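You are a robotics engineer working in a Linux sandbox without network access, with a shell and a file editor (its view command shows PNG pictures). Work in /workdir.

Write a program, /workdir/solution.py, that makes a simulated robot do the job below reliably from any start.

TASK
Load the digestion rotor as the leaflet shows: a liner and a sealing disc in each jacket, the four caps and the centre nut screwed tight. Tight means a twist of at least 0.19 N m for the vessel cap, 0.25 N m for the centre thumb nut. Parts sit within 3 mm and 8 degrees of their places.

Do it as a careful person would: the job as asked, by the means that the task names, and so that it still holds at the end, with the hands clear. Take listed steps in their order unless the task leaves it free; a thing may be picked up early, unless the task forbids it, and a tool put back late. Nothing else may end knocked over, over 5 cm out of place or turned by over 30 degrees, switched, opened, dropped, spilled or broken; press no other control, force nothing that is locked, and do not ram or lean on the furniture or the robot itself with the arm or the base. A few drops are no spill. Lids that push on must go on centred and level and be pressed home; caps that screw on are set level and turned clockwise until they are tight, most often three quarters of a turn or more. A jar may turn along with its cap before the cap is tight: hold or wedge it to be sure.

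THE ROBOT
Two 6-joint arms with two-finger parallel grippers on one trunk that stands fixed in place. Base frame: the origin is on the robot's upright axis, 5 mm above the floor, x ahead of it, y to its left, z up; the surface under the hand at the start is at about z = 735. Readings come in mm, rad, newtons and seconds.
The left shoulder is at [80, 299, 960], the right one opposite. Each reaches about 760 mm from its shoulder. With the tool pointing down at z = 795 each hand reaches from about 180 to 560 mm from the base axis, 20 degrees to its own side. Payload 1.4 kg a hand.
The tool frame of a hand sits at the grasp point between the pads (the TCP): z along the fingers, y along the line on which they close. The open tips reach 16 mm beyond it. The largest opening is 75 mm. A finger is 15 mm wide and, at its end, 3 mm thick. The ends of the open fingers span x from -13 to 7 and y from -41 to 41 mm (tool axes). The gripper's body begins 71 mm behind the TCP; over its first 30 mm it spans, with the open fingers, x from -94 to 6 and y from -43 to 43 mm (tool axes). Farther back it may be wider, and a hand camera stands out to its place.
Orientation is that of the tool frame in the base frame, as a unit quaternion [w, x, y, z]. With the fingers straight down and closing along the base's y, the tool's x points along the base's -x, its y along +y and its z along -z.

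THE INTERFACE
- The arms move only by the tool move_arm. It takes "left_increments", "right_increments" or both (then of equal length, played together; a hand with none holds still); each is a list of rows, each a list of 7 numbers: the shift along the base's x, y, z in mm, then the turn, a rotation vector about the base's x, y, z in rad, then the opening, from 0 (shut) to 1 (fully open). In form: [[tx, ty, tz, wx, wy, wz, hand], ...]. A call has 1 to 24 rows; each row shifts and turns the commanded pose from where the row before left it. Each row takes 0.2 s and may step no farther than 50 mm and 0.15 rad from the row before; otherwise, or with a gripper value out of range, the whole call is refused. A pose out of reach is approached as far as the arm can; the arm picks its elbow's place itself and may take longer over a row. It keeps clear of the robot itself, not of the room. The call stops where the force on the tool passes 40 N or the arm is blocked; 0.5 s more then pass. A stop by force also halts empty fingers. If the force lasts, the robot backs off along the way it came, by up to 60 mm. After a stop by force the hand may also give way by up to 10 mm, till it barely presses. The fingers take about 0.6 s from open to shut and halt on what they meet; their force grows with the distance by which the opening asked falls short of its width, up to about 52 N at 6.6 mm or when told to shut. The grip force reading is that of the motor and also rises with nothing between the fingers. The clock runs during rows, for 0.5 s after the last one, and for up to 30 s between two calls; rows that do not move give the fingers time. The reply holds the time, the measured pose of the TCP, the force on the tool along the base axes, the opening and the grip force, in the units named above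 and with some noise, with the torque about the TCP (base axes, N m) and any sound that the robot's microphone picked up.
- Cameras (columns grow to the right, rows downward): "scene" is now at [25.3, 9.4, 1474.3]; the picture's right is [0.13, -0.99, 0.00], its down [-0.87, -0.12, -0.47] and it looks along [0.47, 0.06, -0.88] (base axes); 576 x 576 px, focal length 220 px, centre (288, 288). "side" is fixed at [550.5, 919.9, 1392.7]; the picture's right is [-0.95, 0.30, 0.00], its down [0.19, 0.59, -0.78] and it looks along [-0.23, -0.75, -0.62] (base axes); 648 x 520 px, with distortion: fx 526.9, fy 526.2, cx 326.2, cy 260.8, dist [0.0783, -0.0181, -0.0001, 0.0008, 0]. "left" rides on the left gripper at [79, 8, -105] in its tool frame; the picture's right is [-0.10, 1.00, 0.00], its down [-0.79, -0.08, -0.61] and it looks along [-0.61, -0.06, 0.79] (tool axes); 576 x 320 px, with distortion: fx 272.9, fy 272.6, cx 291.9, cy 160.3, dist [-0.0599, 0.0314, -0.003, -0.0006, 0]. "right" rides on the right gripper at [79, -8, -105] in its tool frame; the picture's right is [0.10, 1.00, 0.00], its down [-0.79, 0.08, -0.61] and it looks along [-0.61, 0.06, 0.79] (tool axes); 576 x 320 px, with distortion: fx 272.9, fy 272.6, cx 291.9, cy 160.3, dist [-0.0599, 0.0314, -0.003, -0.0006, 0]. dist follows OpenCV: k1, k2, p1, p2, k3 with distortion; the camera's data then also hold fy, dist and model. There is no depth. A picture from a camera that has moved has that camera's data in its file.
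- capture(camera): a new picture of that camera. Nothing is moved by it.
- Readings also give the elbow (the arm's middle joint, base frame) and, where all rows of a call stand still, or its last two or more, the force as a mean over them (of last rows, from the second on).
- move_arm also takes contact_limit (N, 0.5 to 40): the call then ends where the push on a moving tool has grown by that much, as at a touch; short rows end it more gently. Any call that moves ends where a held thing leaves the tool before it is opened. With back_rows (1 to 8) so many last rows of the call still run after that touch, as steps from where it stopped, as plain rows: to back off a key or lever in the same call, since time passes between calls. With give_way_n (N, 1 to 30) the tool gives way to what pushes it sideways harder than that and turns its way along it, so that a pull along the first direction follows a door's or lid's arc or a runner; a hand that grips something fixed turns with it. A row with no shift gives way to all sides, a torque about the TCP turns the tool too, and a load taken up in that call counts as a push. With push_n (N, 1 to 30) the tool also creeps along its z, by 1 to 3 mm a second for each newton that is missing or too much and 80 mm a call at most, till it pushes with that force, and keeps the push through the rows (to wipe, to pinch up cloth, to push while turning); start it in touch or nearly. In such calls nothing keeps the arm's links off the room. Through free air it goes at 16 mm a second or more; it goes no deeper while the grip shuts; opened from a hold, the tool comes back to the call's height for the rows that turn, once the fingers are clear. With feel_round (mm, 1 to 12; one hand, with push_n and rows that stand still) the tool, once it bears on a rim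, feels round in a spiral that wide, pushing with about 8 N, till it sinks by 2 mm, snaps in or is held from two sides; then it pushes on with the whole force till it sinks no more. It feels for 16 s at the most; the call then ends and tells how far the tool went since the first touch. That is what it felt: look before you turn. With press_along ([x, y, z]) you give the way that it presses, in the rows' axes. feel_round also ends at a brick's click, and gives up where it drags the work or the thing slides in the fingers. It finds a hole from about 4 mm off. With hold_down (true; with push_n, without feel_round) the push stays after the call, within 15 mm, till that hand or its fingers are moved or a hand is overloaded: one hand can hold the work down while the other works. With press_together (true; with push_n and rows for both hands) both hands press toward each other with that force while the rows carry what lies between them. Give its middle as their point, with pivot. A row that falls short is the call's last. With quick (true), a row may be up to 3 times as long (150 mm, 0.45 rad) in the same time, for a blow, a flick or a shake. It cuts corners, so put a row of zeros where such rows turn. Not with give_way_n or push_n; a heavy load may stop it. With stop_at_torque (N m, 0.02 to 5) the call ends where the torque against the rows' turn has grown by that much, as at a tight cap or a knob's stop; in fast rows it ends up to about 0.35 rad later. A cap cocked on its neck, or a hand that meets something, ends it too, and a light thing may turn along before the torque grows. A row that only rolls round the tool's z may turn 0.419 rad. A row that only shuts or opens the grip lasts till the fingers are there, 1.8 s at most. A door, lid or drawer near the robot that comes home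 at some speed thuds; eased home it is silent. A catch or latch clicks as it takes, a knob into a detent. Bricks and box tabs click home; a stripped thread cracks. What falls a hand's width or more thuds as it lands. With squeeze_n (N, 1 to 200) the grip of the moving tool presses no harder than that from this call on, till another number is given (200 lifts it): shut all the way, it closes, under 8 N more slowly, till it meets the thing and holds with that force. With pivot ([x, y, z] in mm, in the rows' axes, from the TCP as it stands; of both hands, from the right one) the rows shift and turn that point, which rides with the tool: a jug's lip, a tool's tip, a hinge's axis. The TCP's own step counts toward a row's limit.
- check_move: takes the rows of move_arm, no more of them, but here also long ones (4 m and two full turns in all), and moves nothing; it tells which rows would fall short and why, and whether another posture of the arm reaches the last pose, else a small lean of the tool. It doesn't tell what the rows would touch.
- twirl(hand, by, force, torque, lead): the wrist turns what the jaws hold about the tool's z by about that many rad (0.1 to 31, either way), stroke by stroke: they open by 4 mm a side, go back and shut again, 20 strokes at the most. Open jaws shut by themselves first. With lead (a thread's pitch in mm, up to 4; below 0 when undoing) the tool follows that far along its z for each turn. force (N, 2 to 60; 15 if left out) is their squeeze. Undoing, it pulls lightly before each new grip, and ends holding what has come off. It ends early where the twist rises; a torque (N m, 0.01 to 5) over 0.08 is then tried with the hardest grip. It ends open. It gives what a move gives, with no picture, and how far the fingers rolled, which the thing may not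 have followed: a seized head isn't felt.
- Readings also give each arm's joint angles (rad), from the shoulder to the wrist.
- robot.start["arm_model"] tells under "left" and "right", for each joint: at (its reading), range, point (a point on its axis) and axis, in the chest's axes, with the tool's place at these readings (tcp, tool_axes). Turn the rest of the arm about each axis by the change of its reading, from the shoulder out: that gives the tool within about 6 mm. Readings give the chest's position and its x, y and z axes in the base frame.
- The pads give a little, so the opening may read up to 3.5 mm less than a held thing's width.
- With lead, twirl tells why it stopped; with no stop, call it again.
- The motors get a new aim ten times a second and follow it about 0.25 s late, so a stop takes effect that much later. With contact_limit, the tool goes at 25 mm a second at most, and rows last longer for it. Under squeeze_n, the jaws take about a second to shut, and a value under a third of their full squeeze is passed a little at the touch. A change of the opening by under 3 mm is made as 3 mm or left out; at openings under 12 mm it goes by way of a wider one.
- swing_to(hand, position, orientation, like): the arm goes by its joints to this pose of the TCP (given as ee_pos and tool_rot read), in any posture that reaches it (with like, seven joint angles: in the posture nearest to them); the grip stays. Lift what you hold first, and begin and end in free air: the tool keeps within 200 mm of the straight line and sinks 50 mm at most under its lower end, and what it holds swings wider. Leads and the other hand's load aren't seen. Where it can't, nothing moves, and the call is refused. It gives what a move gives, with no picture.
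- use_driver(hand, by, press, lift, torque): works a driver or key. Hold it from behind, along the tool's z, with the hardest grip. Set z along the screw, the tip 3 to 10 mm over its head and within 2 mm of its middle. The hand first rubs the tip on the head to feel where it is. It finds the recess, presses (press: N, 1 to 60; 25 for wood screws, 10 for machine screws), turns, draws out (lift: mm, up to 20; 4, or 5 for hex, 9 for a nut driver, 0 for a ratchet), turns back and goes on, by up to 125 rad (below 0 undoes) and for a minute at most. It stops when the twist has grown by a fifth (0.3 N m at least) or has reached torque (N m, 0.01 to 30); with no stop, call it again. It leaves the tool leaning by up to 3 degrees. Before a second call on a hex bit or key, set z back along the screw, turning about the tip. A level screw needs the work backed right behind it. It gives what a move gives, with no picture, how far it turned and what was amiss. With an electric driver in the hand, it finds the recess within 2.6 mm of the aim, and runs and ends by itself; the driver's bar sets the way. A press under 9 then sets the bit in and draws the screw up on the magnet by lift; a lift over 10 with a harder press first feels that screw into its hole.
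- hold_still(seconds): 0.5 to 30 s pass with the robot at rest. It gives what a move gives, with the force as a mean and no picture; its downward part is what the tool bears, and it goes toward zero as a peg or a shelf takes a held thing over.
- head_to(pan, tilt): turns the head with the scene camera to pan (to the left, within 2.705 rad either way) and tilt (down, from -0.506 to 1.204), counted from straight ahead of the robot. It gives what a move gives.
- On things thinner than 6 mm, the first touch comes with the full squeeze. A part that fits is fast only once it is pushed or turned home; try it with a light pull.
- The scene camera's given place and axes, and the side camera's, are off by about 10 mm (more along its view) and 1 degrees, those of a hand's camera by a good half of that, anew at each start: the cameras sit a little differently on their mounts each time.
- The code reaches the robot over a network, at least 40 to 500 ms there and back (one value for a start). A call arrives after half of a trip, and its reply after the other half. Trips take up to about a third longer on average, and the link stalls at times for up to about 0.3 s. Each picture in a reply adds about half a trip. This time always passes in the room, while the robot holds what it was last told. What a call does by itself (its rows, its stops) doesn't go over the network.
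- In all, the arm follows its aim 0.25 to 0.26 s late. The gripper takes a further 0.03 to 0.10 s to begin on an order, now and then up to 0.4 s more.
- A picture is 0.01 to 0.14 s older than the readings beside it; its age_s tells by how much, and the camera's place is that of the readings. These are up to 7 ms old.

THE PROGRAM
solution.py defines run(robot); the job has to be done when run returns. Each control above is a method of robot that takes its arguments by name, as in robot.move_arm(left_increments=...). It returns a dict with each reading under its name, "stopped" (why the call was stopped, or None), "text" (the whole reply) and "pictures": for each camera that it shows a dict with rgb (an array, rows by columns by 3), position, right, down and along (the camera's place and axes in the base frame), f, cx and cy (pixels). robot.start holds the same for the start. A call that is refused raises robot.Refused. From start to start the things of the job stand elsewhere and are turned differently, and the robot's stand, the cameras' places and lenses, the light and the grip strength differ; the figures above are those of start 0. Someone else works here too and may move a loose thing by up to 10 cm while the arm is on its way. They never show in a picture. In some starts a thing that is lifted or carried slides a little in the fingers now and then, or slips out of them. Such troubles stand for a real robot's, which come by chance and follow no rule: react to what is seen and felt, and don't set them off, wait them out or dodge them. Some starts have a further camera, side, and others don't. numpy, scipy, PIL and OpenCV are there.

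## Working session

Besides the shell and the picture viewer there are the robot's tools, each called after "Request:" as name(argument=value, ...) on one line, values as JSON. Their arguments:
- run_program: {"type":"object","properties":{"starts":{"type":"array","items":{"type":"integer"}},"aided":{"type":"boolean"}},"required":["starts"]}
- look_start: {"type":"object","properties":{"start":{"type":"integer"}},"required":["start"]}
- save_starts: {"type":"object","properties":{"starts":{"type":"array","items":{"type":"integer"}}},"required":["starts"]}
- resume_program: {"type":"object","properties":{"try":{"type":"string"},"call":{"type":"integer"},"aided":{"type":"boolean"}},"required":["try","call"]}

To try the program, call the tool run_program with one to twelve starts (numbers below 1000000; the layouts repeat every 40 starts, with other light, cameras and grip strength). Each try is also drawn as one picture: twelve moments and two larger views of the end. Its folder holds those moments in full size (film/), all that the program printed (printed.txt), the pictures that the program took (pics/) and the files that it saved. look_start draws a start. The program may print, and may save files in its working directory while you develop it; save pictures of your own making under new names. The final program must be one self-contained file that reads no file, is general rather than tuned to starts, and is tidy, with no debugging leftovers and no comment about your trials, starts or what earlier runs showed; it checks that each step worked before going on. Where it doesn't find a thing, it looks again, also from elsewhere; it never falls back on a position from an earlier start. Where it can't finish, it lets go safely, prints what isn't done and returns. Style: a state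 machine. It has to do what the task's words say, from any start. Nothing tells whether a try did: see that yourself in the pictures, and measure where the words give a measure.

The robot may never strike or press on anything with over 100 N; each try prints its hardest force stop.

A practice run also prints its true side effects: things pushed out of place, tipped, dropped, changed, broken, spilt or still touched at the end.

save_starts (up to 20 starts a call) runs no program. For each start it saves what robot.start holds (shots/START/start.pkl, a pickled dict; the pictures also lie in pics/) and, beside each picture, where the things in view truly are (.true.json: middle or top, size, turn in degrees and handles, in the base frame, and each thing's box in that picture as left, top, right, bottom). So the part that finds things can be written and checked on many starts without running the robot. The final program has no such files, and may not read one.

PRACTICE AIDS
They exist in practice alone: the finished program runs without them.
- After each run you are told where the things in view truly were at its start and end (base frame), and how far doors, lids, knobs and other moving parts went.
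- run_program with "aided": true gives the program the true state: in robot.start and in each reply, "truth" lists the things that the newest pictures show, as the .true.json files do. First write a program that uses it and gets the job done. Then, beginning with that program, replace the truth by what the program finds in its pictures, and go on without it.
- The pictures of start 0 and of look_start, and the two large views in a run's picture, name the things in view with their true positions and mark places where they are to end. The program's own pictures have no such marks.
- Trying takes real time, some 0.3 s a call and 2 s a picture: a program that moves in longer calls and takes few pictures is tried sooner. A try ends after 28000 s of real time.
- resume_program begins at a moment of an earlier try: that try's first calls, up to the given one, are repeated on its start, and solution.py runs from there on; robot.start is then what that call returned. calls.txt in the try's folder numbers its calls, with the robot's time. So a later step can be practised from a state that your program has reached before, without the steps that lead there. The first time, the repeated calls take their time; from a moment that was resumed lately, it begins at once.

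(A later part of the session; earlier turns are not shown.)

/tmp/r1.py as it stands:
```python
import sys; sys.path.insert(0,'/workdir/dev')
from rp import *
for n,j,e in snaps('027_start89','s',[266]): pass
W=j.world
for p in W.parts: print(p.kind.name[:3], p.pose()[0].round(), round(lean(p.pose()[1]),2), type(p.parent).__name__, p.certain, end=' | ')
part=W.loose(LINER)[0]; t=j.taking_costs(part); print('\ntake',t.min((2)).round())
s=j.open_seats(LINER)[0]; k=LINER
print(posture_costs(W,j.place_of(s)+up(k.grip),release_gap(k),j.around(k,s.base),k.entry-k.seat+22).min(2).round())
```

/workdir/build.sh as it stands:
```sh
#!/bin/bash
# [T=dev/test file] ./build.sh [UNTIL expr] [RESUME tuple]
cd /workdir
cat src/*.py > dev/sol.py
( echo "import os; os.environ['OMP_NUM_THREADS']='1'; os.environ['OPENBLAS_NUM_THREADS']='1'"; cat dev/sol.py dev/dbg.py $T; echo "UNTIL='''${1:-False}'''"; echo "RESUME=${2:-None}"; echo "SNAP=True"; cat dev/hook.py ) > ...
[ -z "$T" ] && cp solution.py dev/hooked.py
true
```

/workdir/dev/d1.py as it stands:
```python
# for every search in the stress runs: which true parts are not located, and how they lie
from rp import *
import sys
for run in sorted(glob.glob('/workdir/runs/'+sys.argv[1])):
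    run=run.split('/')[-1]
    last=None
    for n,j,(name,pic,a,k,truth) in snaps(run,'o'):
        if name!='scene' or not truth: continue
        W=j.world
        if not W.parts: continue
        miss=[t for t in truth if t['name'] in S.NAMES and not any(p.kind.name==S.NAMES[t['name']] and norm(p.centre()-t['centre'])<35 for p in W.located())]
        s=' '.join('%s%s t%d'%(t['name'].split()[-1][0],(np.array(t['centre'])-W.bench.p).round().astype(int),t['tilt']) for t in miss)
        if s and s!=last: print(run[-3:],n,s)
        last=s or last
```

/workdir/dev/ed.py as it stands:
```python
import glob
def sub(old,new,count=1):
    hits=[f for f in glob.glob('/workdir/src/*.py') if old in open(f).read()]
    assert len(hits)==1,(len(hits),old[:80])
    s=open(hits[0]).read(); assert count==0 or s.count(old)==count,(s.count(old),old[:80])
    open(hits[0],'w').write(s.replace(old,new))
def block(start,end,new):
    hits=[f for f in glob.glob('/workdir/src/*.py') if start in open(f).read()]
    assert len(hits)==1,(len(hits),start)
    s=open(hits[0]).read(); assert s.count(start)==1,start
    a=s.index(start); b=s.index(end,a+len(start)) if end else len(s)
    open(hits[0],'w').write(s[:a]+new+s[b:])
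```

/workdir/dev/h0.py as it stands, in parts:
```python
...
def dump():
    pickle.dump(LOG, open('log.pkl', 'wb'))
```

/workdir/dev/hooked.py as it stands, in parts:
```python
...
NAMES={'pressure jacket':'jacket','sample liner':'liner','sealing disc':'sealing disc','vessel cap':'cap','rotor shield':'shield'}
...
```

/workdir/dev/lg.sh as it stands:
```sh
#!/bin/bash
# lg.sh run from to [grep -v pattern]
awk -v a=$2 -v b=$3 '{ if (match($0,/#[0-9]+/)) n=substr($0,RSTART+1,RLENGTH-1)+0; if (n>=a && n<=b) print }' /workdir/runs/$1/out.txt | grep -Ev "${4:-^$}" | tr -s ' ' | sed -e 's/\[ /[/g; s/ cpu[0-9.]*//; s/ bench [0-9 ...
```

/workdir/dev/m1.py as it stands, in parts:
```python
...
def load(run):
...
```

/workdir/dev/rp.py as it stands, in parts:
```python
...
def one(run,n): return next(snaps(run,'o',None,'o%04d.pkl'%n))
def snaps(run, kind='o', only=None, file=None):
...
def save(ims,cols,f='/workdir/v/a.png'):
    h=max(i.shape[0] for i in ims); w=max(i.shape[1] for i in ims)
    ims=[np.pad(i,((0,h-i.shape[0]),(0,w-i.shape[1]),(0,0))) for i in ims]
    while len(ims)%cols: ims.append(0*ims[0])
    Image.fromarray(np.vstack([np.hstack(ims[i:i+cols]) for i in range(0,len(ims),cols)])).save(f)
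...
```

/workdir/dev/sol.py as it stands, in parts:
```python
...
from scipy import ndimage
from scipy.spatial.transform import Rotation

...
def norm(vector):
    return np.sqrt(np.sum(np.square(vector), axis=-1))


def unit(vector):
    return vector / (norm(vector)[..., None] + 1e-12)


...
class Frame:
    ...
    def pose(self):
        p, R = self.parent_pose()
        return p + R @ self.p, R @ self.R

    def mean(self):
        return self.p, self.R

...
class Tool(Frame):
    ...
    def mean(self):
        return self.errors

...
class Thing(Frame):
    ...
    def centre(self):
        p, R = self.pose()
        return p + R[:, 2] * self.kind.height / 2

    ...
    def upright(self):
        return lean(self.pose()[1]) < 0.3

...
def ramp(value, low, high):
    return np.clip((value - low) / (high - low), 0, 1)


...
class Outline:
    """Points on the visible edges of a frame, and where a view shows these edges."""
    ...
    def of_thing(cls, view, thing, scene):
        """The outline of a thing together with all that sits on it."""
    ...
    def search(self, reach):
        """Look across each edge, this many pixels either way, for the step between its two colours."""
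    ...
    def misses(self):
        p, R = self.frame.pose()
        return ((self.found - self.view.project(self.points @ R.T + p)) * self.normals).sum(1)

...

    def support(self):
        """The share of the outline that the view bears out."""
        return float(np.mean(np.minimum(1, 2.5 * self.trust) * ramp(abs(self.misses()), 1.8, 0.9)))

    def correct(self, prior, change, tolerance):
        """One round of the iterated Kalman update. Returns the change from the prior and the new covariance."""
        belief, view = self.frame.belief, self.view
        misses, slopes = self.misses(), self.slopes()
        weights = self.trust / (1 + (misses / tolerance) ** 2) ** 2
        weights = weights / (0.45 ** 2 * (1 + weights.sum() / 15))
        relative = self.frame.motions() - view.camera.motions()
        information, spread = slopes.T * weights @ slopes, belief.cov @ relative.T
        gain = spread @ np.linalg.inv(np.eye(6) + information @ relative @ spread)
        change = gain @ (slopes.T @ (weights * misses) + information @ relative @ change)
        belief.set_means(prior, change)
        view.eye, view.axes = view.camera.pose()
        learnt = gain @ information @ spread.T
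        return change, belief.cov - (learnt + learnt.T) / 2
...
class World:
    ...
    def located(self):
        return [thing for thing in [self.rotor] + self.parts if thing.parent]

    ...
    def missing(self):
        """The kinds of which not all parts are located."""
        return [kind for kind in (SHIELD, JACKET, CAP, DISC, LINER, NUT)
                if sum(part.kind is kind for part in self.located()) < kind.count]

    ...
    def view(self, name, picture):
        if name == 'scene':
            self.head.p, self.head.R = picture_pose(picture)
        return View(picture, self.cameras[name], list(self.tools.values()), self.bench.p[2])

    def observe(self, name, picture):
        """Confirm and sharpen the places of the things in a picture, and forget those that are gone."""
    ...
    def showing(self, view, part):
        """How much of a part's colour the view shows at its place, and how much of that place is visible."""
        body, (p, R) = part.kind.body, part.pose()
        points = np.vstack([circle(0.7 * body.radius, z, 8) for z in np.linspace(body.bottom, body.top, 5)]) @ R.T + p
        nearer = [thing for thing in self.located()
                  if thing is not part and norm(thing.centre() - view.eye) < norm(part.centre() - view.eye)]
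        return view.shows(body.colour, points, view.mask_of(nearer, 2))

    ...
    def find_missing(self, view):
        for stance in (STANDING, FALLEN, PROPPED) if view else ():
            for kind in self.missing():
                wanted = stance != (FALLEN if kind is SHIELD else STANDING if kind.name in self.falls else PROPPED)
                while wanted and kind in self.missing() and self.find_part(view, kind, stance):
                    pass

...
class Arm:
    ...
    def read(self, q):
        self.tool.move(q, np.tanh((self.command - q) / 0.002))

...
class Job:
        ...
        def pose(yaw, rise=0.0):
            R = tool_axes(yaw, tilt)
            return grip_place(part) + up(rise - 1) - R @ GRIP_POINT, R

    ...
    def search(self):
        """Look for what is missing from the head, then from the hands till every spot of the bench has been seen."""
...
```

View /workdir/v/a.png

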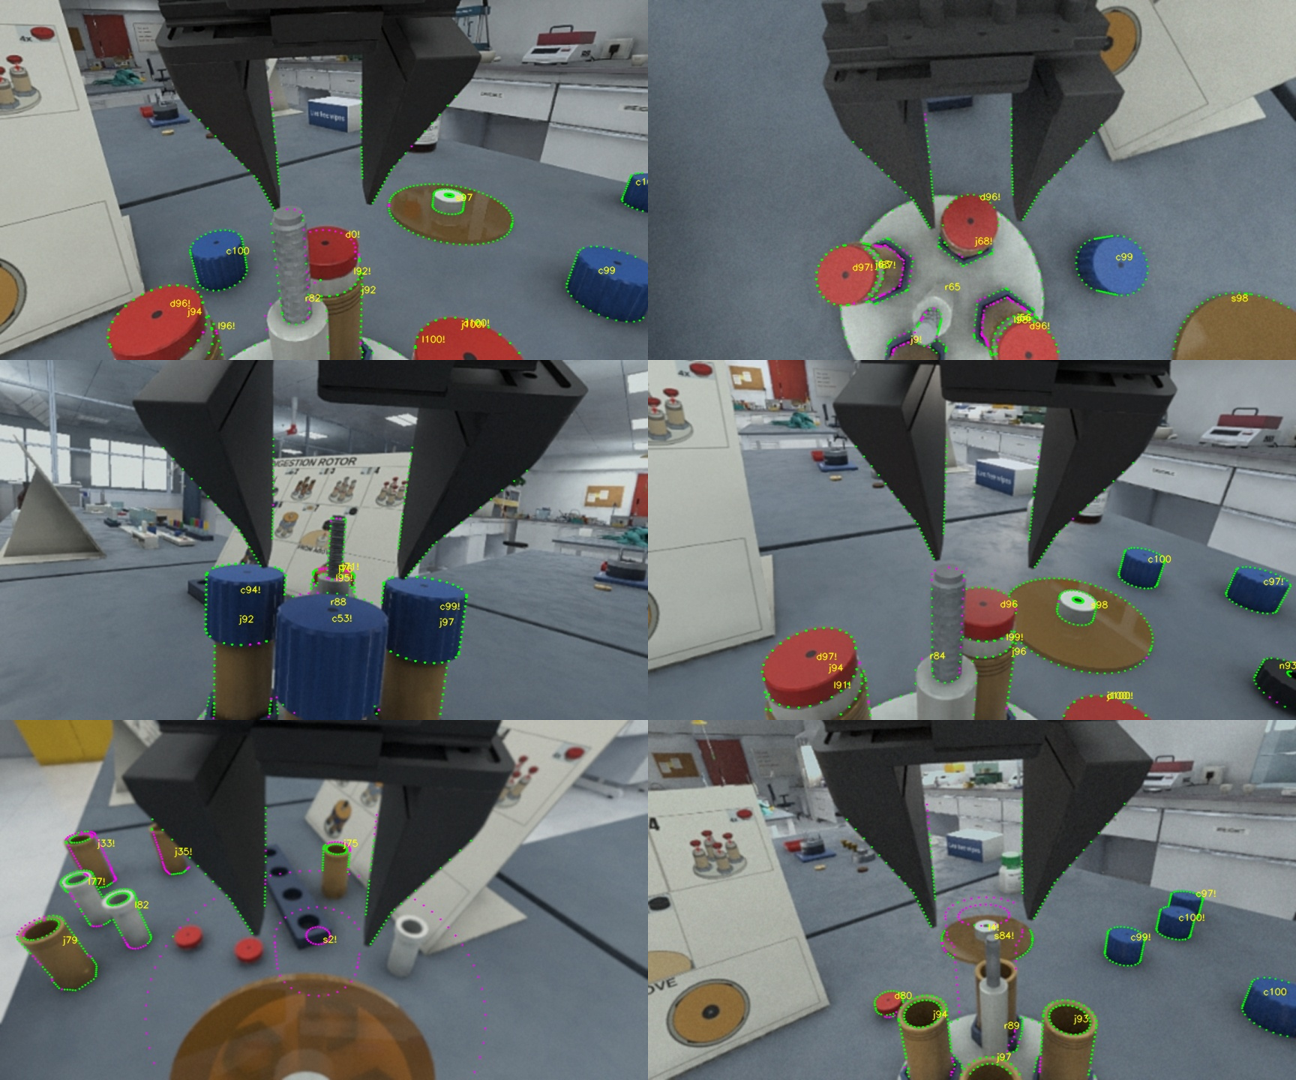

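```bash
cd /workdir && W=200 dev/lg.sh 037_start45 330 385 "move|truth" | cut -c1-200 | tail -50; echo; W=200 dev/lg.sh 037_start46 380 425 "move|truth" | tail -30
```

```text
 #331 look right rotor [449.2 37.9] 1.727 l88
== #331 t604 w832 choose
 #332 look scene rotor [449.7 38. ] 1.729 r99 j99 c67 c100 c100 !s[498. -179.] !l[735. 317.]
== #332 t604 w836 approach liner 15 [370.2 213. 743.8] left cost 1.2 tilt 0.30 yaw -0.26 
 #336 look left rotor [449.3 38. ] 1.726 r94 j100 j96 d71 l100
== #336 t618 w846 grasp liner 15 [370.3 212.2 743.7] left cost 1.2 tilt 0.30 yaw -0.26 
 #338 look left rotor [449.1 38.2] 1.726 r92 j90 j91 d76 l97
== #341 t625 w852 carry liner 15 [369.6 211.1 782.5] left cost 1.2 tilt 0.30 yaw -0.26 
== #342 t631 w858 align liner 15 [417.6 -4. 863. ] left cost 1.2 tilt 0.30 yaw -1.57 
 #343 look left rotor [448.9 38.2] 1.727 r86 s99 j85 j94 d81 l89
 held [-1.5 -0.1 0.2] lean 0.2 sup 0.90
 REL liner -1.5 0.2 0.8 0.3
 #345 look left rotor [448.7 38.2] 1.725 r83 s97 j82 j93 d77 l91
 held [-1.5 -0.1 0.3] lean 0.3 sup 0.92
 REL liner -1.0 -0.8 1.4 0.3
 #349 look left rotor [448.4 37.5] 1.724 r83 s98 j81 j96 d84 l89
 held [-1.6 -0.1 0.4] lean 0.3 sup 0.90
 REL liner -1.2 -0.8 1.2 0.3
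 #351 look left rotor [448.6 37.5] 1.726 r82 s98 j80 j90 d80 l92
 held [-1.5 -0.1 0.4] lean 0.3 sup 0.92
 REL liner -1.3 -0.1 1.5 0.3
== #353 t638 w871 insert liner 15 [415.9 -6.8 844.7] left cost 1.2 tilt 0.30 yaw -1.57 
== #355 t643 w878 release liner 15 [416.4 -7.6 778.5] left cost 1.2 tilt 0.30 yaw -1.57 
== #358 t647 w881 check liner 15 [416.2 -7.8 779.1] left cost 1.2 tilt 0.30 yaw -1.57 
 #359 look left rotor [448.6 38. ] 1.734 r79 s97 j72 j91 c99 d72 d75 l98
 SEATED liner True 0.0 -0.2 -1.0 lean 0.6 sup 0.99
== #359 t647 w883 choose
 #360 look scene rotor [448.8 37.9] 1.731 r78 s98 j59 j88 c100 c100 c100 d99 d99 d99 n100 !l[735. 318.]
== #360 t647 w895 drag liner 16 [734.7 317.7 777.1] left cost 42.2 tilt 1.20 yaw -0.62 [808.8 363.9 789.2]
== #361 t662 w904 recover liner 16 [734.7 317.7 777.1] left cost 42.2 tilt 1.20 yaw -0.62 [808.8 363.9 789.2]
== #363 t665 w907 choose
 #364 look scene rotor [449.8 38.2] 1.735 r84 s97 j85 j97 j88 j87 c100 c100 c100 c100 d98 d99 d100 d100 n100
== #364 t665 w918 drag liner 16 [734.7 317.7 777.1] left cost 46.2 tilt 1.20 yaw -0.62 [808.8 363.9 789.1]
== #365 t676 w924 recover liner 16 [734.7 317.7 777.1] left cost 46.2 tilt 1.20 yaw -0.62 [808.8 363.9 789.1]
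== #367 t679 w926 choose
 #368 look scene rotor [449.9 38.2] 1.735 r84 s97 j86 j97 j89 j88 c100 c100 c100 c100 d98 d99 d100 d100 n100
== #368 t679 w951 drag liner 16 [734.7 317.8 777.1] left cost 50.2 tilt 1.20 yaw -0.62 [808.8 364. 789.1]
== #369 t690 w956 recover liner 16 [734.7 317.8 777.1] left cost 50.2 tilt 1.20 yaw -0.62 [808.8 364. 789.1]
== #371 t693 w959 choose
 #372 look scene rotor [449.9 38.3] 1.736 r83 s97 j85 j97 j88 j85 c100 c100 c100 c100 d97 d99 d100 d100 n100
== #372 t693 w970 drag liner 16 [734.7 317.8 777.1] left cost 54.2 tilt 1.20 yaw -0.62 [808.8 364. 789.1]
 #374 look left rotor [449.9 38.3] 1.736 !l[735. 318.]
== #375 t705 w978 recover liner 16 [734.7 317.8 777.1] left cost 54.2 tilt 1.20 yaw -0.62 [808.8 364. 789.1]
== #377 t708 w980 choose
 #378 look scene rotor [450. 38.3] 1.734 r84 s98 j86 j97 j88 j88 c100 c100 c100 c100 d96 d100 d98 d100 n100
== #378 t708 w991 drag liner 16 [734.7 317.8 777.1] left cost 58.2 tilt 1.20 yaw -0.62 [808.8 364. 789.1]
 #380 look left rotor [450. 38.3] 1.734 !l[735. 318.]

 REL liner -2.0 -0.3 0.4 0.5
 #406 look left rotor [440.3 -52.3] -1.707 r91 j96 j76 j100 c100 c100 c100 l90 n96
 held [-1.2 -0.3 0.9] lean 0.2 sup 0.90
 REL liner -2.0 0.0 0.4 0.5
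 #411 look left rotor [440.6 -51.8] -1.703 r89 j94 j83 j100 c100 c98 c100 l90 n97
 held [-1.2 -0.3 1. ] lean 0.2 sup 0.91
 REL liner -2.2 -0.6 -0.0 0.5
== #411 t804 w996 insert liner 13 [484.9 -18.4 832.7] left cost 2.0 tilt 0.50 yaw -1.05 
== #413 t810 w1004 release liner 13 [485.1 -19.8 767.5] left cost 2.0 tilt 0.50 yaw -1.05 
== #416 t814 w1008 check liner 13 [485.5 -19.9 768.4] left cost 2.0 tilt 0.50 yaw -1.05 
 #417 look left rotor [440.8 -51.8] -1.713 r92 j94 j86 j95 j100 c100 c97 c100 l100 n96
 SEATED liner True 0.3 -0.1 -0.4 lean 0.7 sup 1.00
== #417 t814 w1010 choose
 #418 look scene rotor [440.8 -52.3] -1.712 r85 s97 j91 j90 j84 c99 c100 c100 c100 d100 d100 d100 d100 n100
== #418 t814 w1025 drag liner 16 [206.5 145.8 782. ] left cost 39.6 tilt -0.45 yaw -1.48 [214.1 193.2 814.4]
 | left hand out of reach, approached as far as the arm can: row 17 (row 17: the arm would meet the robot's body; short by 4.0 mm and 0.017 rad)
 | stops so far: 1
 | stopped in row 18 (left hand): the arm was blocked (arm near the robot's body); the commanded pose is now the measured one
== #419 t830 w1033 recover liner 16 [206.5 145.8 782. ] left cost 39.6 tilt -0.45 yaw -1.48 [214.1 193.2 814.4]
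 | stops so far: 1
 | stops so far: 1
== #421 t833 w1035 choose
 #422 look scene rotor [441.5 -52.9] -1.711 r70 s96 j89 j97 j87 c99 c100 c100 c99 d100 n100 !j[-39. -39.]
== #422 t833 w1068 drag liner 16 [206.5 145.8 782. ] left cost 47.2 tilt -0.65 yaw -1.64 [214.1 193.2 814.4]
 | stops so far: 2
 | stopped in row 4 (left hand): the arm was blocked (arm near the robot's body); the commanded pose is now the measured one
== #423 t847 w1075 recover liner 16 [206.5 145.8 782. ] left cost 47.2 tilt -0.65 yaw -1.64 [214.1 193.2 814.4]
 | stops so far: 2
 | stops so far: 2
== #425 t851 w1077 choose
```

```bash
cd /workdir && grep -n "found liner" -B1 runs/037_start45/out.txt | tr -s ' ' | cut -c1-170 | tail -30; grep -n "found liner" -B1 runs/037_start46/out.txt | tr -s ' '| cut -c1-170| tail -40; cat dev/r1.py
```

```text
--
919- #507 look scene cpu0.3 bench 743.6 rotor [450.1 38.4] 1.735 r84 s97 j86 j96 j88 j83 c100 c100 c100 c100 d95 d99 d100 d100 n100
920: found liner[521. 315. 14.] s0.93 lean87 missing [] cpu0.6
--
923- truth [504.0, 342.0, 761.0] [-9.7 -5.5 1.2] yaw 3.0 27.5 tilt 87
924: found liner[613. 574. 18.] s0.77 lean93 missing [] cpu0.6
--
938- #517 look scene cpu0.3 bench 743.6 rotor [450. 38.4] 1.735 r84 s97 j85 j96 j88 j87 c100 c100 c100 c100 d96 d99 d100 d100 n100
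939: found liner[520. 316. 14.] s0.93 lean87 missing [] cpu0.6
--
942- truth [504.0, 342.0, 761.0] [-11.2 -7.9 1.4] yaw 3.0 27.7 tilt 87
943: found liner[539. 341. -21.] s0.77 lean102 missing [] cpu2.3
--
950- #523 look scene cpu0.3 bench 743.6 rotor [450. 38.4] 1.735 r84 s97 j85 j96 j87 j86 c100 c100 c100 c100 d97 d99 d98 d100 n100
951: found liner[520. 315. 15.] s0.93 lean87 missing [] cpu0.5
--
954- truth [504.0, 342.0, 761.0] [-9.6 -5.5 1. ] yaw 3.0 27.4 tilt 87
955: found liner[619. 574. 25.] s0.82 lean93 missing [] cpu2.7
--
969- #533 look scene cpu0.3 bench 743.6 rotor [449.9 38.5] 1.736 r83 s97 j85 j96 j87 j85 c100 c100 c100 c100 d96 d98 d98 d100 n100
970: found liner[520. 315. 15.] s0.92 lean87 missing [] cpu0.6
--
973- truth [504.0, 342.0, 761.0] [-11.2 -7.9 1.1] yaw 3.0 27.6 tilt 87
974: found liner[531. 329. -5.] s0.82 lean82 missing [] cpu2.3
--
1087- #591 look scene cpu0.2 bench 743.5 rotor [450.1 38.5] 1.734 r84 s97 j86 j96 j88 j81 c99 c100 c100 c100 d95 d99 d98 d100 n100
1088: found liner[517. 315. 18.] s0.96 lean93 missing [] cpu0.6
--
1091- truth [504.0, 342.0, 761.0] [-10.1 -4.4 1.2] yaw 3.0 -26.9 tilt 87
1092: found liner[562. 326. -35.] s0.80 lean78 missing [] cpu1.7
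925: found liner[659. 282. 57.] s0.82 lean134 missing [] cpu2.7
--
932- #487 look scene cpu0.3 bench 732.7 rotor [441.5 -52.8] -1.711 r85 s96 j86 j95 j87 j82 c99 c100 c100 c99 d100 d100 d100 d100 n100
933: found liner[193. 376. 86.] s0.82 lean172 missing [] cpu2.9
--
936- #489 look left cpu0.1 bench 732.7 rotor [441.5 -52.8] -1.711 d98 !l[193. 376.]
937: found liner[229. 431. 18.] s0.78 lean93 missing [] cpu0.6
--
945- #493 look scene cpu0.3 bench 732.7 rotor [441.5 -52.8] -1.711 r85 s97 j87 j95 j87 j81 c99 c100 c99 c98 d100 d100 d100 d100 n100
946: found liner[192. 371. 83.] s0.81 lean170 missing [] cpu3.0
--
949- #495 look left cpu0.1 bench 732.7 rotor [441.5 -52.8] -1.711 d99 !l[192. 371.]
950: found liner[233. 459. 18.] s0.75 lean93 missing [] cpu1.0
--
958- #499 look scene cpu0.3 bench 732.7 rotor [441.5 -52.8] -1.711 r85 s97 j87 j97 j86 j84 c99 c100 c99 c98 d99 d98 d100 d100 n100
959: found liner[702. 322. 14.] s0.76 lean87 missing [] cpu0.7
--
966- #503 look scene cpu0.3 bench 732.7 rotor [441.5 -52.8] -1.711 r85 s96 j88 j95 j86 j84 c99 c100 c99 c99 d99 d100 d100 d100 n100
967: found liner[700. 312. 14.] s0.69 lean87 missing [] cpu0.8
--
974- #507 look scene cpu0.3 bench 732.7 rotor [441.5 -52.8] -1.711 r85 s97 j88 j95 j86 j84 c99 c100 c100 c99 d99 d97 d100 d100 n100
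975: found liner[189. 356. 86.] s0.82 lean156 missing [] cpu2.6
--
978- #509 look left cpu0.1 bench 732.7 rotor [441.5 -52.8] -1.711 d100 !l[189. 356.]
979: found liner[218. 339. 18.] s0.72 lean93 missing [] cpu0.3
--
992- #516 look scene cpu0.2 bench 732.7 rotor [441.5 -52.8] -1.711 r85 s97 j86 j96 j86 j82 c99 c100 c100 c99 d100 d98 d100 d100 n100
993: found liner[192. 379. 91.] s0.80 lean171 missing [] cpu2.5
--
1004- #522 look scene cpu0.2 bench 732.7 rotor [441.5 -52.8] -1.711 r86 s97 j89 j96 j87 j82 c99 c100 c100 c99 d99 d98 d100 d100 n100
1005: found liner[193. 380. 86.] s0.84 lean172 missing [] cpu2.4
--
1016- #528 look scene cpu0.2 bench 732.7 rotor [441.5 -52.8] -1.711 r85 s96 j87 j96 j86 j82 c99 c100 c100 c99 d100 d99 d100 d100 n100
1017: found liner[194. 381. 82.] s0.83 lean172 missing [] cpu2.6
--
1020- #530 look left cpu0.1 bench 732.7 rotor [441.6 -52.9] -1.711 d78 d98 !l[194. 381.]
1021: found liner[220. 345. 15.] s0.71 lean87 missing [] cpu0.6
--
1024- #532 look left cpu0.1 bench 732.7 rotor [441.6 -52.9] -1.711 d100 !l[220. 345.]
1025: found liner[198. 89. 71.] s0.87 lean80 missing [] cpu3.2
from rp import *
ims=[]
for run,ns in eval(sys.argv[1]):
  for n,j,(name,pic,a,k,truth) in snaps(run,'o',ns):
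    W=j.world; p=j.plan.part; c=p.centre() if p.parent else p.centre()+W.bench.p; v=W.observe(name,pic)
    ims.append(label(raw(W,v,c),'%s %d %.2f'%(run[-2:],n,p.support)))
save(ims,6)
```

```bash
cd /workdir && W=200 dev/lg.sh 037_start45 505 520 "move" | cut -c1-200; grep -n "found liner" runs/037_start45/out.txt | head -12 | tr -s ' ' | cut -c1-150; grep -n "found liner" runs/037_start46/out.txt | head -12 | tr -s ' ' | cut -c1-150; python dev/d1.py '037*' 2>/dev/null | tail -20
```

```text
 #505 look scene rotor [450.1 38.3] 1.734 r84 s97 j86 j97 j88 j89 c100 c99 c100 c100 d95 d99 d99 d100 l79 n100
 truth [504.0, 342.0, 761.0] [-10.4 -8.7 3.7] yaw 3.0 -7.9 tilt 87
== #505 t966 w1452 search liner 16 [517.9 315. 11.4] left cost 74.9 tilt -0.49 yaw 1.67 [310. -60. 743.6]
 #507 look scene rotor [450.1 38.4] 1.735 r84 s97 j86 j96 j88 j83 c100 c100 c100 c100 d95 d99 d100 d100 n100
 found liner[521. 315. 14.] s0.93 lean87 missing []
 #509 look left rotor [449.8 38.8] 1.736 r84 d74 l56
 truth [504.0, 342.0, 761.0] [-9.7 -5.5 1.2] yaw 3.0 27.5 tilt 87
 found liner[613. 574. 18.] s0.77 lean93 missing []
 #511 look scene rotor [449.9 38.6] 1.735 r84 s96 j85 j96 j87 j85 c100 c100 c100 c100 d96 d99 d100 d100 l60 n100
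 found missing []
== #511 t979 w1464 choose
 #512 look scene rotor [449.9 38.5] 1.735 r84 s97 j85 j96 j87 j84 c99 c100 c100 c100 d94 d98 d98 d100 l60 n100
== #512 t979 w1477 approach liner 16 [609.7 572.4 762.1] left cost 23.3 tilt -0.10 yaw 2.28 [355. 375. 743.6]
 #514 look left rotor [449.9 38.5] 1.735 !l[610. 572.]
 found missing ['liner']
== #514 t989 w1492 choose
 #515 look scene rotor [449.9 38.5] 1.736 r84 s97 j86 j96 j88 j82 c100 c100 c100 c100 d96 d98 d98 d100 n100
== #515 t989 w1497 search liner 16 [609.7 572.4 18.5] left cost 23.3 tilt -0.10 yaw 2.28 [355. 375. 743.6]
 #517 look scene rotor [450. 38.4] 1.735 r84 s97 j85 j96 j88 j87 c100 c100 c100 c100 d96 d99 d100 d100 n100
 found liner[520. 316. 14.] s0.93 lean87 missing []
 #519 look left rotor [450. 38.4] 1.735 l60
 truth [504.0, 342.0, 761.0] [-11.2 -7.9 1.4] yaw 3.0 27.7 tilt 87
 found liner[539. 341. -21.] s0.77 lean102 missing []
306: found liner[520. 315. 15.] s0.94 lean87 missing [] cpu0.6
310: found liner[638. 189. 15.] s0.74 lean87 missing [] cpu0.7
316: found liner[517. 314. 18.] s0.97 lean93 missing [] cpu0.6
320: found liner[528. 404. -16.] s0.78 lean129 missing [] cpu3.5
349: found liner[346. 398. 15.] s0.97 lean87 liner[520. 316. 14.] s0.90 lean87 missing [] cpu1.1
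361: found liner[520. 315. 14.] s0.94 lean87 missing [] cpu0.6
365: found liner[647. 179. 14.] s0.68 lean87 missing [] cpu0.5
373: found liner[520. 315. 14.] s0.94 lean87 missing [] cpu0.6
381: found liner[520. 315. 14.] s0.94 lean87 missing [] cpu0.5
385: found liner[583. 524. 78.] s0.77 lean151 missing [] cpu3.6
393: found liner[517. 315. 18.] s0.97 lean93 missing [] cpu0.6
397: found liner[639. 189. 14.] s0.70 lean87 missing [] cpu0.9
443: found liner[200. 345. 14.] s0.77 lean87 missing [] cpu0.5
446: found liner[231. 423. 15.] s0.71 lean87 missing [] cpu0.7
452: found liner[204. 374. 15.] s0.82 lean87 missing [] cpu0.5
458: found liner[196. 313. 15.] s0.92 lean87 missing [] cpu0.5
461: found liner[173. 178. 5.] s0.79 lean0 missing [] cpu0.5
466: found liner[208. 325. 14.] s0.73 lean87 missing [] cpu0.5
471: found liner[182. 192. 15.] s0.68 lean87 missing [] cpu0.6
476: found liner[206. 146. 49.] s0.85 lean78 missing [] cpu3.3
505: found liner[371. 350. 14.] s0.93 lean87 missing [] cpu0.6
534: found liner[445. 271. 15.] s1.00 lean87 missing [] cpu0.6
876: found liner[189. 355. 84.] s0.85 lean172 missing [] cpu3.0
888: found liner[692. 257. 18.] s0.72 lean93 missing [] cpu0.9
t51 413 c[ 541 -523   18] t0
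t51 526 d[519 299   8] t180
t51 731 c[ 842 -192   18] t180
t52 130 j[277   4  19] t90 d[314 -75   9] t0 d[ 109  125 -678] t0
t52 250 d[ 109  125 -678] t0
t52 265 d[ 109  125 -679] t0
t52 280 d[ 109  125 -678] t0
t52 346 l[519 285  36] t86 d[ 109  125 -679] t0
t52 348 l[519 285  37] t86 d[ 109  125 -678] t0
t52 352 d[ 109  125 -678] t0
t52 460 d[ 109  125 -679] t0
t52 471 l[652 126  14] t87 d[ 109  125 -679] t0
t52 580 d[ 109  125 -679] t0
t52 666 l[571 143  14] t87 d[ 109  125 -679] t0
t52 766 d[ 109  125 -679] t0 c[ 655 -200   18] t0
t52 873 d[ 109  125 -679] t0
t52 981 d[336 129   8] t0 d[ 109  125 -679] t0
t52 1094 d[ 109  125 -679] t0
t52 1122 d[247 175   8] t0 d[ 109  125 -679] t0
t52 1226 d[ 109  125 -679] t0
```

```bash
cd /workdir && sed -n 440,478p runs/037_start46/out.txt | grep -v move | tr -s ' ' | cut -c1-170; python dev/d1.py '037_start46' 2>/dev/null | head; python -c "
from PIL import Image
import re
L=open('runs/037_start45/out.txt').read().split('\n')
print('\n'.join(l[:150] for l in L[305:326] if 'move' not in l))
fs=['037_start45/v0509','037_start45/v0519','037_start45/v0525','037_start45/v0535']
ims=[Image.open('runs/%s.jpg'%f) for f in fs]
o=Image.new('RGB',(864*2,480*2))
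for i,m in enumerate(ims): o.paste(m,(864*(i%2),480*(i//2)))
o.save('v/a.png')"
```

```text
 #242 look scene cpu0.3 bench 732.0 rotor [440.4 -53. ] -1.705 r78 s97 j65 j90 j76 j80 c99 c100 c100 c99 d100 d100 d100 d100 l99 l99 l95 n100
 found liner[200. 345. 14.] s0.77 lean87 missing [] cpu0.5
 #244 look left cpu0.2 bench 732.0 rotor [440.4 -53. ] -1.705 d100 d86 l99 l100 !l[200. 345.]
 found liner[231. 423. 15.] s0.71 lean87 missing [] cpu0.7
 #246 look left cpu0.1 bench 732.0 rotor [440.4 -53. ] -1.705 l99 !l[231. 423.]
 found missing ['liner'] cpu3.6
 #248 look scene cpu0.3 bench 732.0 rotor [440.3 -53.1] -1.705 r79 s97 j68 j91 j79 j83 c99 c100 c100 c99 d100 d100 d100 d100 l99 l100 l95 n100
 found liner[204. 374. 15.] s0.82 lean87 missing [] cpu0.5
 #250 look left cpu0.1 bench 732.0 rotor [440.3 -53.1] -1.704 l98 !l[204. 374.]
 found missing ['liner'] cpu3.7
 #252 look scene cpu0.3 bench 732.0 rotor [440.3 -53. ] -1.704 r79 s97 j69 j91 j78 j82 c99 c100 c100 c99 d99 d100 d100 d100 l99 l100 l95 n100
 found liner[196. 313. 15.] s0.92 lean87 missing [] cpu0.5
 #254 look left cpu0.1 bench 731.9 rotor [440.3 -53. ] -1.704 d97 l100 !l[196. 313.]
 found liner[173. 178. 5.] s0.79 lean0 missing [] cpu0.5
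 #258 look right cpu0.1 bench 732.2 rotor [440.3 -53. ] -1.704 d100 !l[173. 178.]
 found liner[208. 325. 14.] s0.73 lean87 missing [] cpu0.5
 #262 look left cpu0.1 bench 732.2 rotor [440.3 -53.1] -1.704 d100 l100 !l[208. 325.]
 found liner[182. 192. 15.] s0.68 lean87 missing [] cpu0.6
 #266 look right cpu0.1 bench 732.1 rotor [440.3 -53.1] -1.704 d100 l89 !l[182. 192.]
 found liner[206. 146. 49.] s0.85 lean78 missing [] cpu3.3
t46 30 d[289 137  13] t0 j[327 152  23] t90
t46 32 j[327 152  23] t90
t46 110 j[566 120  38] t57
t46 239 l[-521  319 -723] t87
t46 242 l[-524  317 -723] t87
t46 280 l[329 363  17] t87 l[-524  317 -723] t87
t46 285 l[-524  317 -723] t87
t46 295 l[416 303  17] t87 l[-524  317 -723] t87
t46 300 l[-524  317 -723] t87
t46 366 l[-524  317 -724] t87
      found liner[520. 315.  15.] s0.94 lean87 missing [] cpu0.6
   #163 look left cpu0.1 bench 743.1 rotor [449.6  38.2] 1.733 r87 d74 !l[520. 315.]
      truth [504.0, 342.0, 761.0] [-12.   -8.5   1.6] yaw 3.0 26.3 tilt 87
      found liner[638. 189.  15.] s0.74 lean87 missing [] cpu0.7
   #165 look left cpu0.2 bench 743.1 rotor [449.5  37.8] 1.733 r98 j100 c100 d80 !l[638. 189.]
      found missing ['liner'] cpu4.6
   #167 look scene cpu0.4 bench 743.1 rotor [449.5  38. ] 1.733 r75 s97 j72 j73 j70 j82 c100 c100 c100 c100 d96 d100 d100 d100 l98 l100 l100 n100
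      found liner[517. 314.  18.] s0.97 lean93 missing [] cpu0.6
   #169 look left cpu0.1 bench 743.0 rotor [449.5  38. ] 1.733 l100 !l[517. 314.]
      truth [504.0, 342.0, 761.0] [-11.9  -8.4   1.9] yaw 3.0 -28.7 tilt 87
      found liner[528. 404. -16.] s0.78 lean129 missing [] cpu3.5
   #171 look scene cpu0.4 bench 743.0 rotor [449.5  38. ] 1.732 r75 s96 j74 j72 j71 j86 c100 c100 c100 c100 d95 d99 d97 d100 l100 l100 l100 l86 n100
      found missing [] cpu0.0
== #171 t281 w369 choose
   #172 look scene cpu0.4 bench 743.0 rotor [449.6  38. ] 1.731 r76 s97 j75 j76 j73 j86 c100 c100 c100 c100 d99 d98 d98 d100 l100 l100 l100 l86 n100
== #172 t281 w375 approach liner 13 [344.4 393.1 743. ] left cost 0.0 tilt 0.40 yaw 0.26 
```

View /workdir/v/a.png

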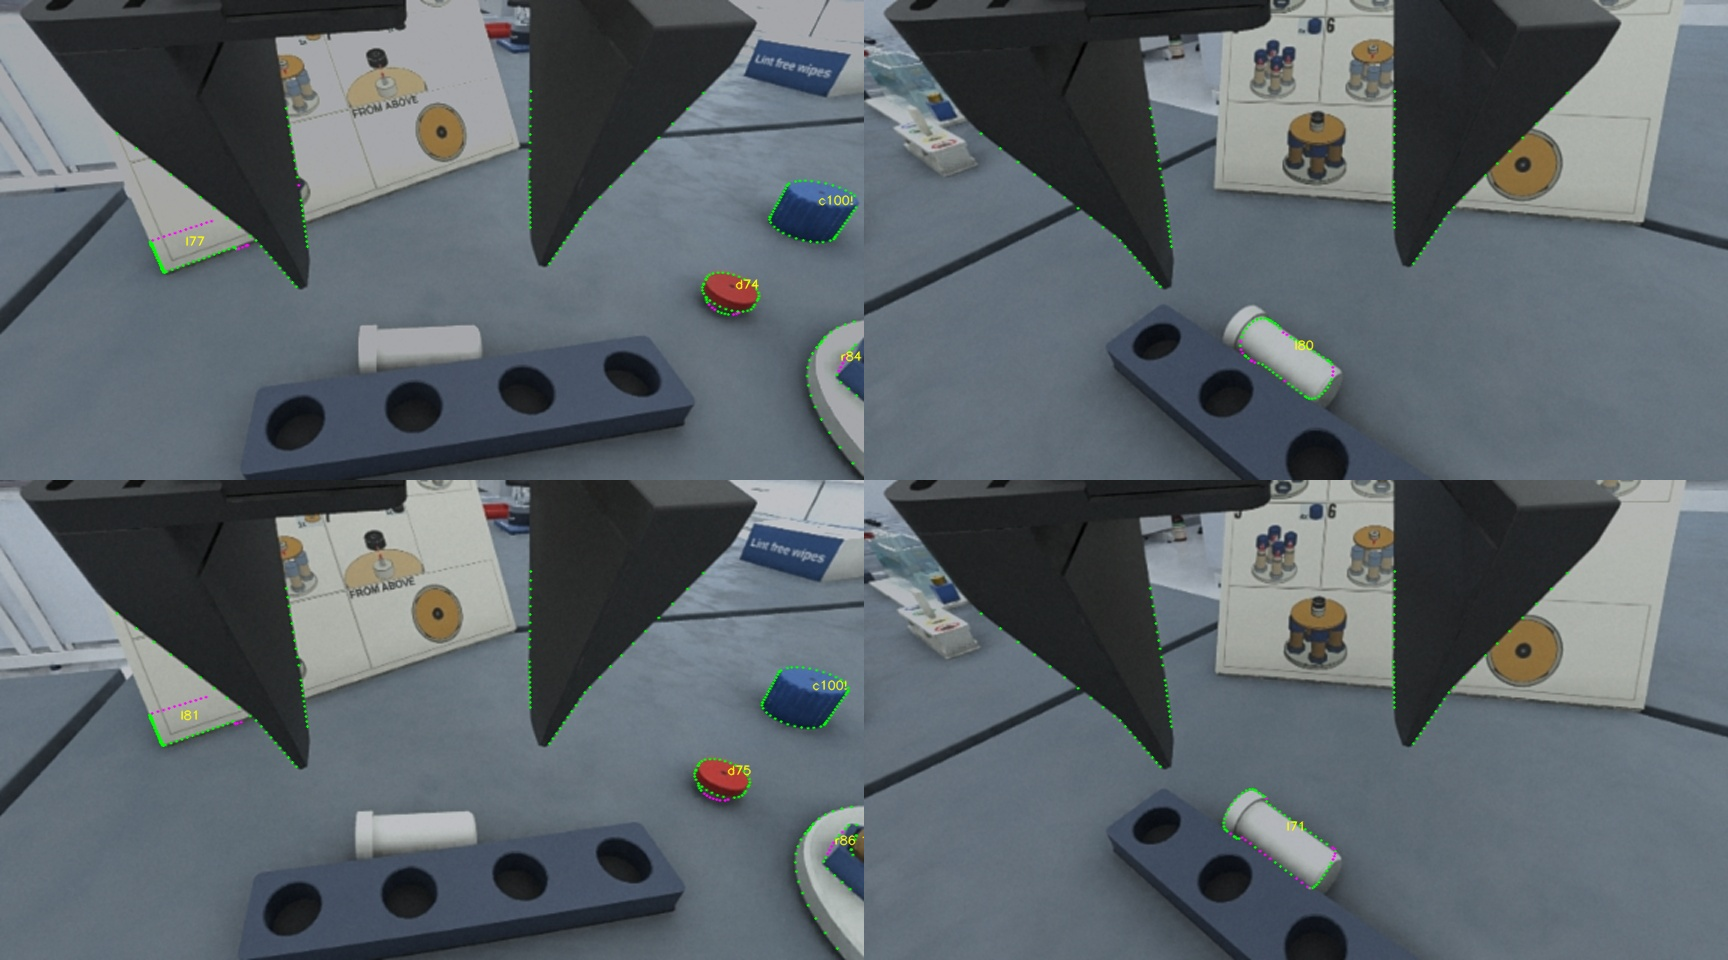

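```bash
cd /workdir/dev && cat e1.py e3.py; ls ds | wc -l; ls ds/* | wc -l; ls -la ../runs/037_start*/snaps.pkl | awk '{print $5/1e6}' | tr '\n' ' '
```

```text
# find the fallen part anew in each view of the data set
from rp import *
import time
idx=pickle.load(open('ds/idx.pkl','rb'))
low=pickle.load(open('ds/low.pkl','rb'))
KIND={k.name:k for k in LEAFLET_ORDER}
def prep(k):
    run,n,name,kind,c,tilt,yaw,d=idx[k]; kind=KIND[kind]
    n,j,(name,pic,a,kw,truth)=one(run,n); W=j.world; W.falls={kind.name:c+[60,60,0]}; W.dismissed=[]
    tr=[np.array(t['centre']) for t in truth if S.NAMES.get(t['name'])==kind.name and t['tilt']>30]
    for p in W.loose(kind):
        if min(norm(p.centre()-x) for x in tr)<45 or not p.certain: p.parent=None
    v=W.observe(name,pic)
    return W,v,kind,c,tilt,d
def job(k):
    W,v,kind,c,tilt,d=prep(k); before=W.located(); t0=time.process_time()
    miss=W.missing; W.missing=lambda:[x for x in miss() if x is kind]
    W.find_missing(v); cpu=time.process_time()-t0
    new=[p for p in W.located() if p not in before]
    good=[p for p in new if norm(p.centre()-c)<35]
    if not good: return k,kind.name,v.camera.parent is W.head,d,tilt,None,len(new),cpu
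    p=good[0]
    return k,kind.name,v.camera.parent is W.head,d,tilt,(p.centre()-c,np.degrees(lean(p.R)),p.support,p.R[:,2],p.certain),len(new)-1,cpu
if __name__=='__main__':
    from multiprocessing import Pool
    sel=[k for k,i in enumerate(idx) if not low[k] and eval(sys.argv[1],dict(kind=i[3],head=i[2]=='scene',d=i[7],tilt=i[5],k=k))]
    res=Pool(2).map(job,sel,4); pickle.dump(res,open('ds/e1.pkl','wb'))
    groups={}
    for r in res: groups.setdefault((r[1],'head' if r[2] else 'near' if r[3]<220 else 'far','inv' if r[4]>150 else 'lie' if 84<r[4]<96 else 'prop'),[]).append(r)
    for g,rs in sorted(groups.items()):
        print(g,len(rs),'none',[r[0] for r in rs if not r[5] and not r[6]],'other',[r[0] for r in rs if not r[5] and r[6]],'lean',[(r[0],round(r[5][1])) for r in rs if r[5] and abs(r[5][1]-r[4])>12],'sup %.2f'%np.mean([r[5][2] for r in rs if r[5]] or [0]),'cpu %.1f'%np.mean([r[7] for r in rs]))
# both ends' fits for each hand view
from e1 import *
from multiprocessing import Pool
def job(k):
    W,v,kind,c,tilt,d=prep(k); before=W.located()
    miss=W.missing; W.missing=lambda:[x for x in miss() if x is kind]
    W.find_missing(v); good=[p for p in W.located() if p not in before and norm(p.centre()-c)<30]
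    if not good: return None
    part=good[0]; B=W.belief; cov=B.cov; out=[]; p0,R0=part.p,part.R
    for p,R in ((p0,R0),end_for_end(kind,p0,R0)):
        best=None
        for roll in (0,PI/6):
            part.p,part.R,B.cov=p,R@rz(roll),cov.copy(); part.loosen([3,3,0,0,0,.05],part.centre()-W.bench.p)
            f=W.fit(v,part)
            if best is None or f.support>best.support: best=f
        out.append((best.support,best.count))
    part.p,part.R,B.cov=p0,R0,cov
    sc=float(np.clip(v.mm_per_pixel(c)*1.1,0.4,6)); im=raw(W,v,part.centre(),sc,(int(124/sc)//2*2,)*2)[:116,:116].copy()
    u=-(v.project(part.centre()+30*R0[:,2])-v.project(part.centre()))*sc
    cv2.arrowedLine(im,(58,58),(int(58+u[0]),int(58+u[1])),(0,255,255),1,tipLength=.3)
    return k,kind.name,d,R0[:,2],out,label(im,'%d'%k)
if __name__=='__main__':
    sel=[k for k,i in enumerate(idx) if not low[k] and i[2]!='scene' and i[3]!='sealing disc' and (i[3]!='liner' or k%2)]
    res=[r for r in Pool(2).map(job,sel,4) if r]; pickle.dump(res,open('ds/e3.pkl','wb'))
    save([r[5] for r in res],13)
16
506
297.082 258.509 534.083 338.964 303.903 320.154 248.473 341.126 402.478 304.531 338.117 529.628 
```

```bash
cd /workdir && rm -rf dev/src_037 && cp -r src dev/src_037 && cd dev && python - <<'E'
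from ed import *
block('''    def support(self):''','''    def correct(''','''    def support(self):
        """The share of the outline that the view bears out; points that crowd together in the view count as one."""
        p, R = self.frame.pose()
        sights = self.points @ R.T + p - self.view.eye
        seen = unit(sights) * norm(sights).mean()
        weights = 1 / ramp(cdist(seen, seen), 4.4, 0).sum(1)
        return float(np.average(np.minimum(1, 2.5 * self.trust) * ramp(abs(self.misses()), 1.8, 0.9), weights=weights))

''')
sub('from scipy.spatial.transform import Rotation','from scipy.spatial.distance import cdist\nfrom scipy.spatial.transform import Rotation')
E
cd .. && ./build.sh && cd dev && cat > e4.py <<'E'
# supports of true and false finds, old and new measure
from rp import *
from multiprocessing import Pool
new=Outline.support
def old(self): return float(np.mean(np.minimum(1, 2.5 * self.trust) * ramp(abs(self.misses()), 1.8, 0.9)))
def both(W,v,t):
    o=Outline.of_thing(v,t,W.located())
    if len(o.points)<16: return None
    o.search(2); return old(o),new(o),len(o.points)
def job(run):
    out=[]; nf=0
    for n,j,(name,pic,a,k,truth) in snaps(run,'o'):
        W=j.world
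        if not W.clutter or (n%3 and not W.missing()): continue
        v=W.observe(name,pic); before=W.located()
        if W.missing() and name!='scene' and nf<45: nf+=1; W.find_missing(v)
        for t in W.located():
            if t.seen_in is v:
                b=both(W,v,t)
                true=any(S.NAMES.get(u['name'])==t.kind.name and norm(u['centre']-t.centre())<35 for u in truth or [])
                if b: out.append((run,n,name=='scene',t.kind.name,t not in before,true,t.parent is W.bench and not t.upright(),t.parent is W.bench,*b,W.showing(v,t)[1],t.centre()))
    return out
if __name__=='__main__':
    res=sum(Pool(2).map(job,[f.split('/')[-1] for f in glob.glob('../runs/037*')],1),[]); pickle.dump(res,open('e4.pkl','wb'))
E
time python e4.py
```

```text
real	3m12.438s
user	6m7.415s
sys	0m2.463s
```

```bash
cd /workdir/dev && cat > e4s.py <<'E'
import pickle, numpy as np
res=pickle.load(open('e4.pkl','rb'))
G={}
for r in res:
    run,n,head,kind,fresh,true,fallen,loose,o,w,c,vis,pos=r
    if fresh and not true: print('PH',run[-3:],n,kind,'fallen' if fallen else 'up','%.2f %.2f'%(o,w),c,'vis %.2f'%vis,pos.round())
    elif true or not fallen: G.setdefault((kind,'head' if head else 'hand','fallen' if fallen else 'loose' if loose else 'held/seated'),[]).append((o,w))
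for g,v in sorted(G.items()):
    v=np.array(v); print(g,len(v),np.percentile(v[:,0],[2,10,50]).round(2),np.percentile(v[:,1],[2,10,50]).round(2))
E
python e4s.py
```

```text
('cap', 'hand', 'held/seated') 33 [0.79 0.83 0.92] [0.76 0.81 0.92]
('cap', 'hand', 'loose') 652 [0.81 0.95 1.  ] [0.8  0.95 1.  ]
('cap', 'head', 'loose') 1396 [0.99 0.99 1.  ] [0.99 1.   1.  ]
('centre nut', 'hand', 'loose') 174 [0.86 0.9  0.97] [0.8  0.85 0.97]
('centre nut', 'head', 'loose') 410 [0.99 1.   1.  ] [1. 1. 1.]
('jacket', 'hand', 'fallen') 58 [0.67 0.72 0.88] [0.67 0.74 0.9 ]
('jacket', 'hand', 'held/seated') 1214 [0.68 0.77 0.91] [0.69 0.8  0.91]
('jacket', 'hand', 'loose') 180 [0.74 0.87 0.96] [0.8  0.87 0.97]
('jacket', 'head', 'fallen') 35 [0.91 0.93 0.97] [0.92 0.94 0.97]
('jacket', 'head', 'held/seated') 1314 [0.68 0.74 0.87] [0.7  0.75 0.85]
('jacket', 'head', 'loose') 91 [0.85 0.87 0.93] [0.83 0.86 0.93]
('liner', 'hand', 'fallen') 173 [0.58 0.67 0.89] [0.59 0.66 0.92]
('liner', 'hand', 'held/seated') 71 [0.6  0.75 0.88] [0.66 0.75 0.87]
('liner', 'hand', 'loose') 455 [0.61 0.78 0.94] [0.62 0.77 0.93]
('liner', 'head', 'fallen') 88 [0.81 0.86 0.95] [0.84 0.87 0.96]
('liner', 'head', 'loose') 407 [0.91 0.95 1.  ] [0.91 0.94 1.  ]
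('rotor', 'hand', 'loose') 644 [0.71 0.77 0.88] [0.73 0.8  0.89]
('rotor', 'head', 'loose') 414 [0.74 0.77 0.83] [0.77 0.8  0.85]
('sealing disc', 'hand', 'fallen') 19 [0.71 0.77 0.97] [0.71 0.78 0.97]
('sealing disc', 'hand', 'held/seated') 42 [0.76 0.8  0.92] [0.79 0.83 0.92]
('sealing disc', 'hand', 'loose') 517 [0.59 0.66 0.78] [0.62 0.69 0.81]
('sealing disc', 'head', 'fallen') 26 [0.89 0.9  1.  ] [0.87 0.88 1.  ]
('sealing disc', 'head', 'loose') 1063 [0.95 0.97 1.  ] [0.94 0.97 1.  ]
('shield', 'hand', 'loose') 368 [0.56 0.83 0.97] [0.61 0.83 0.97]
('shield', 'head', 'loose') 395 [0.92 0.95 0.98] [0.91 0.94 0.98]
```

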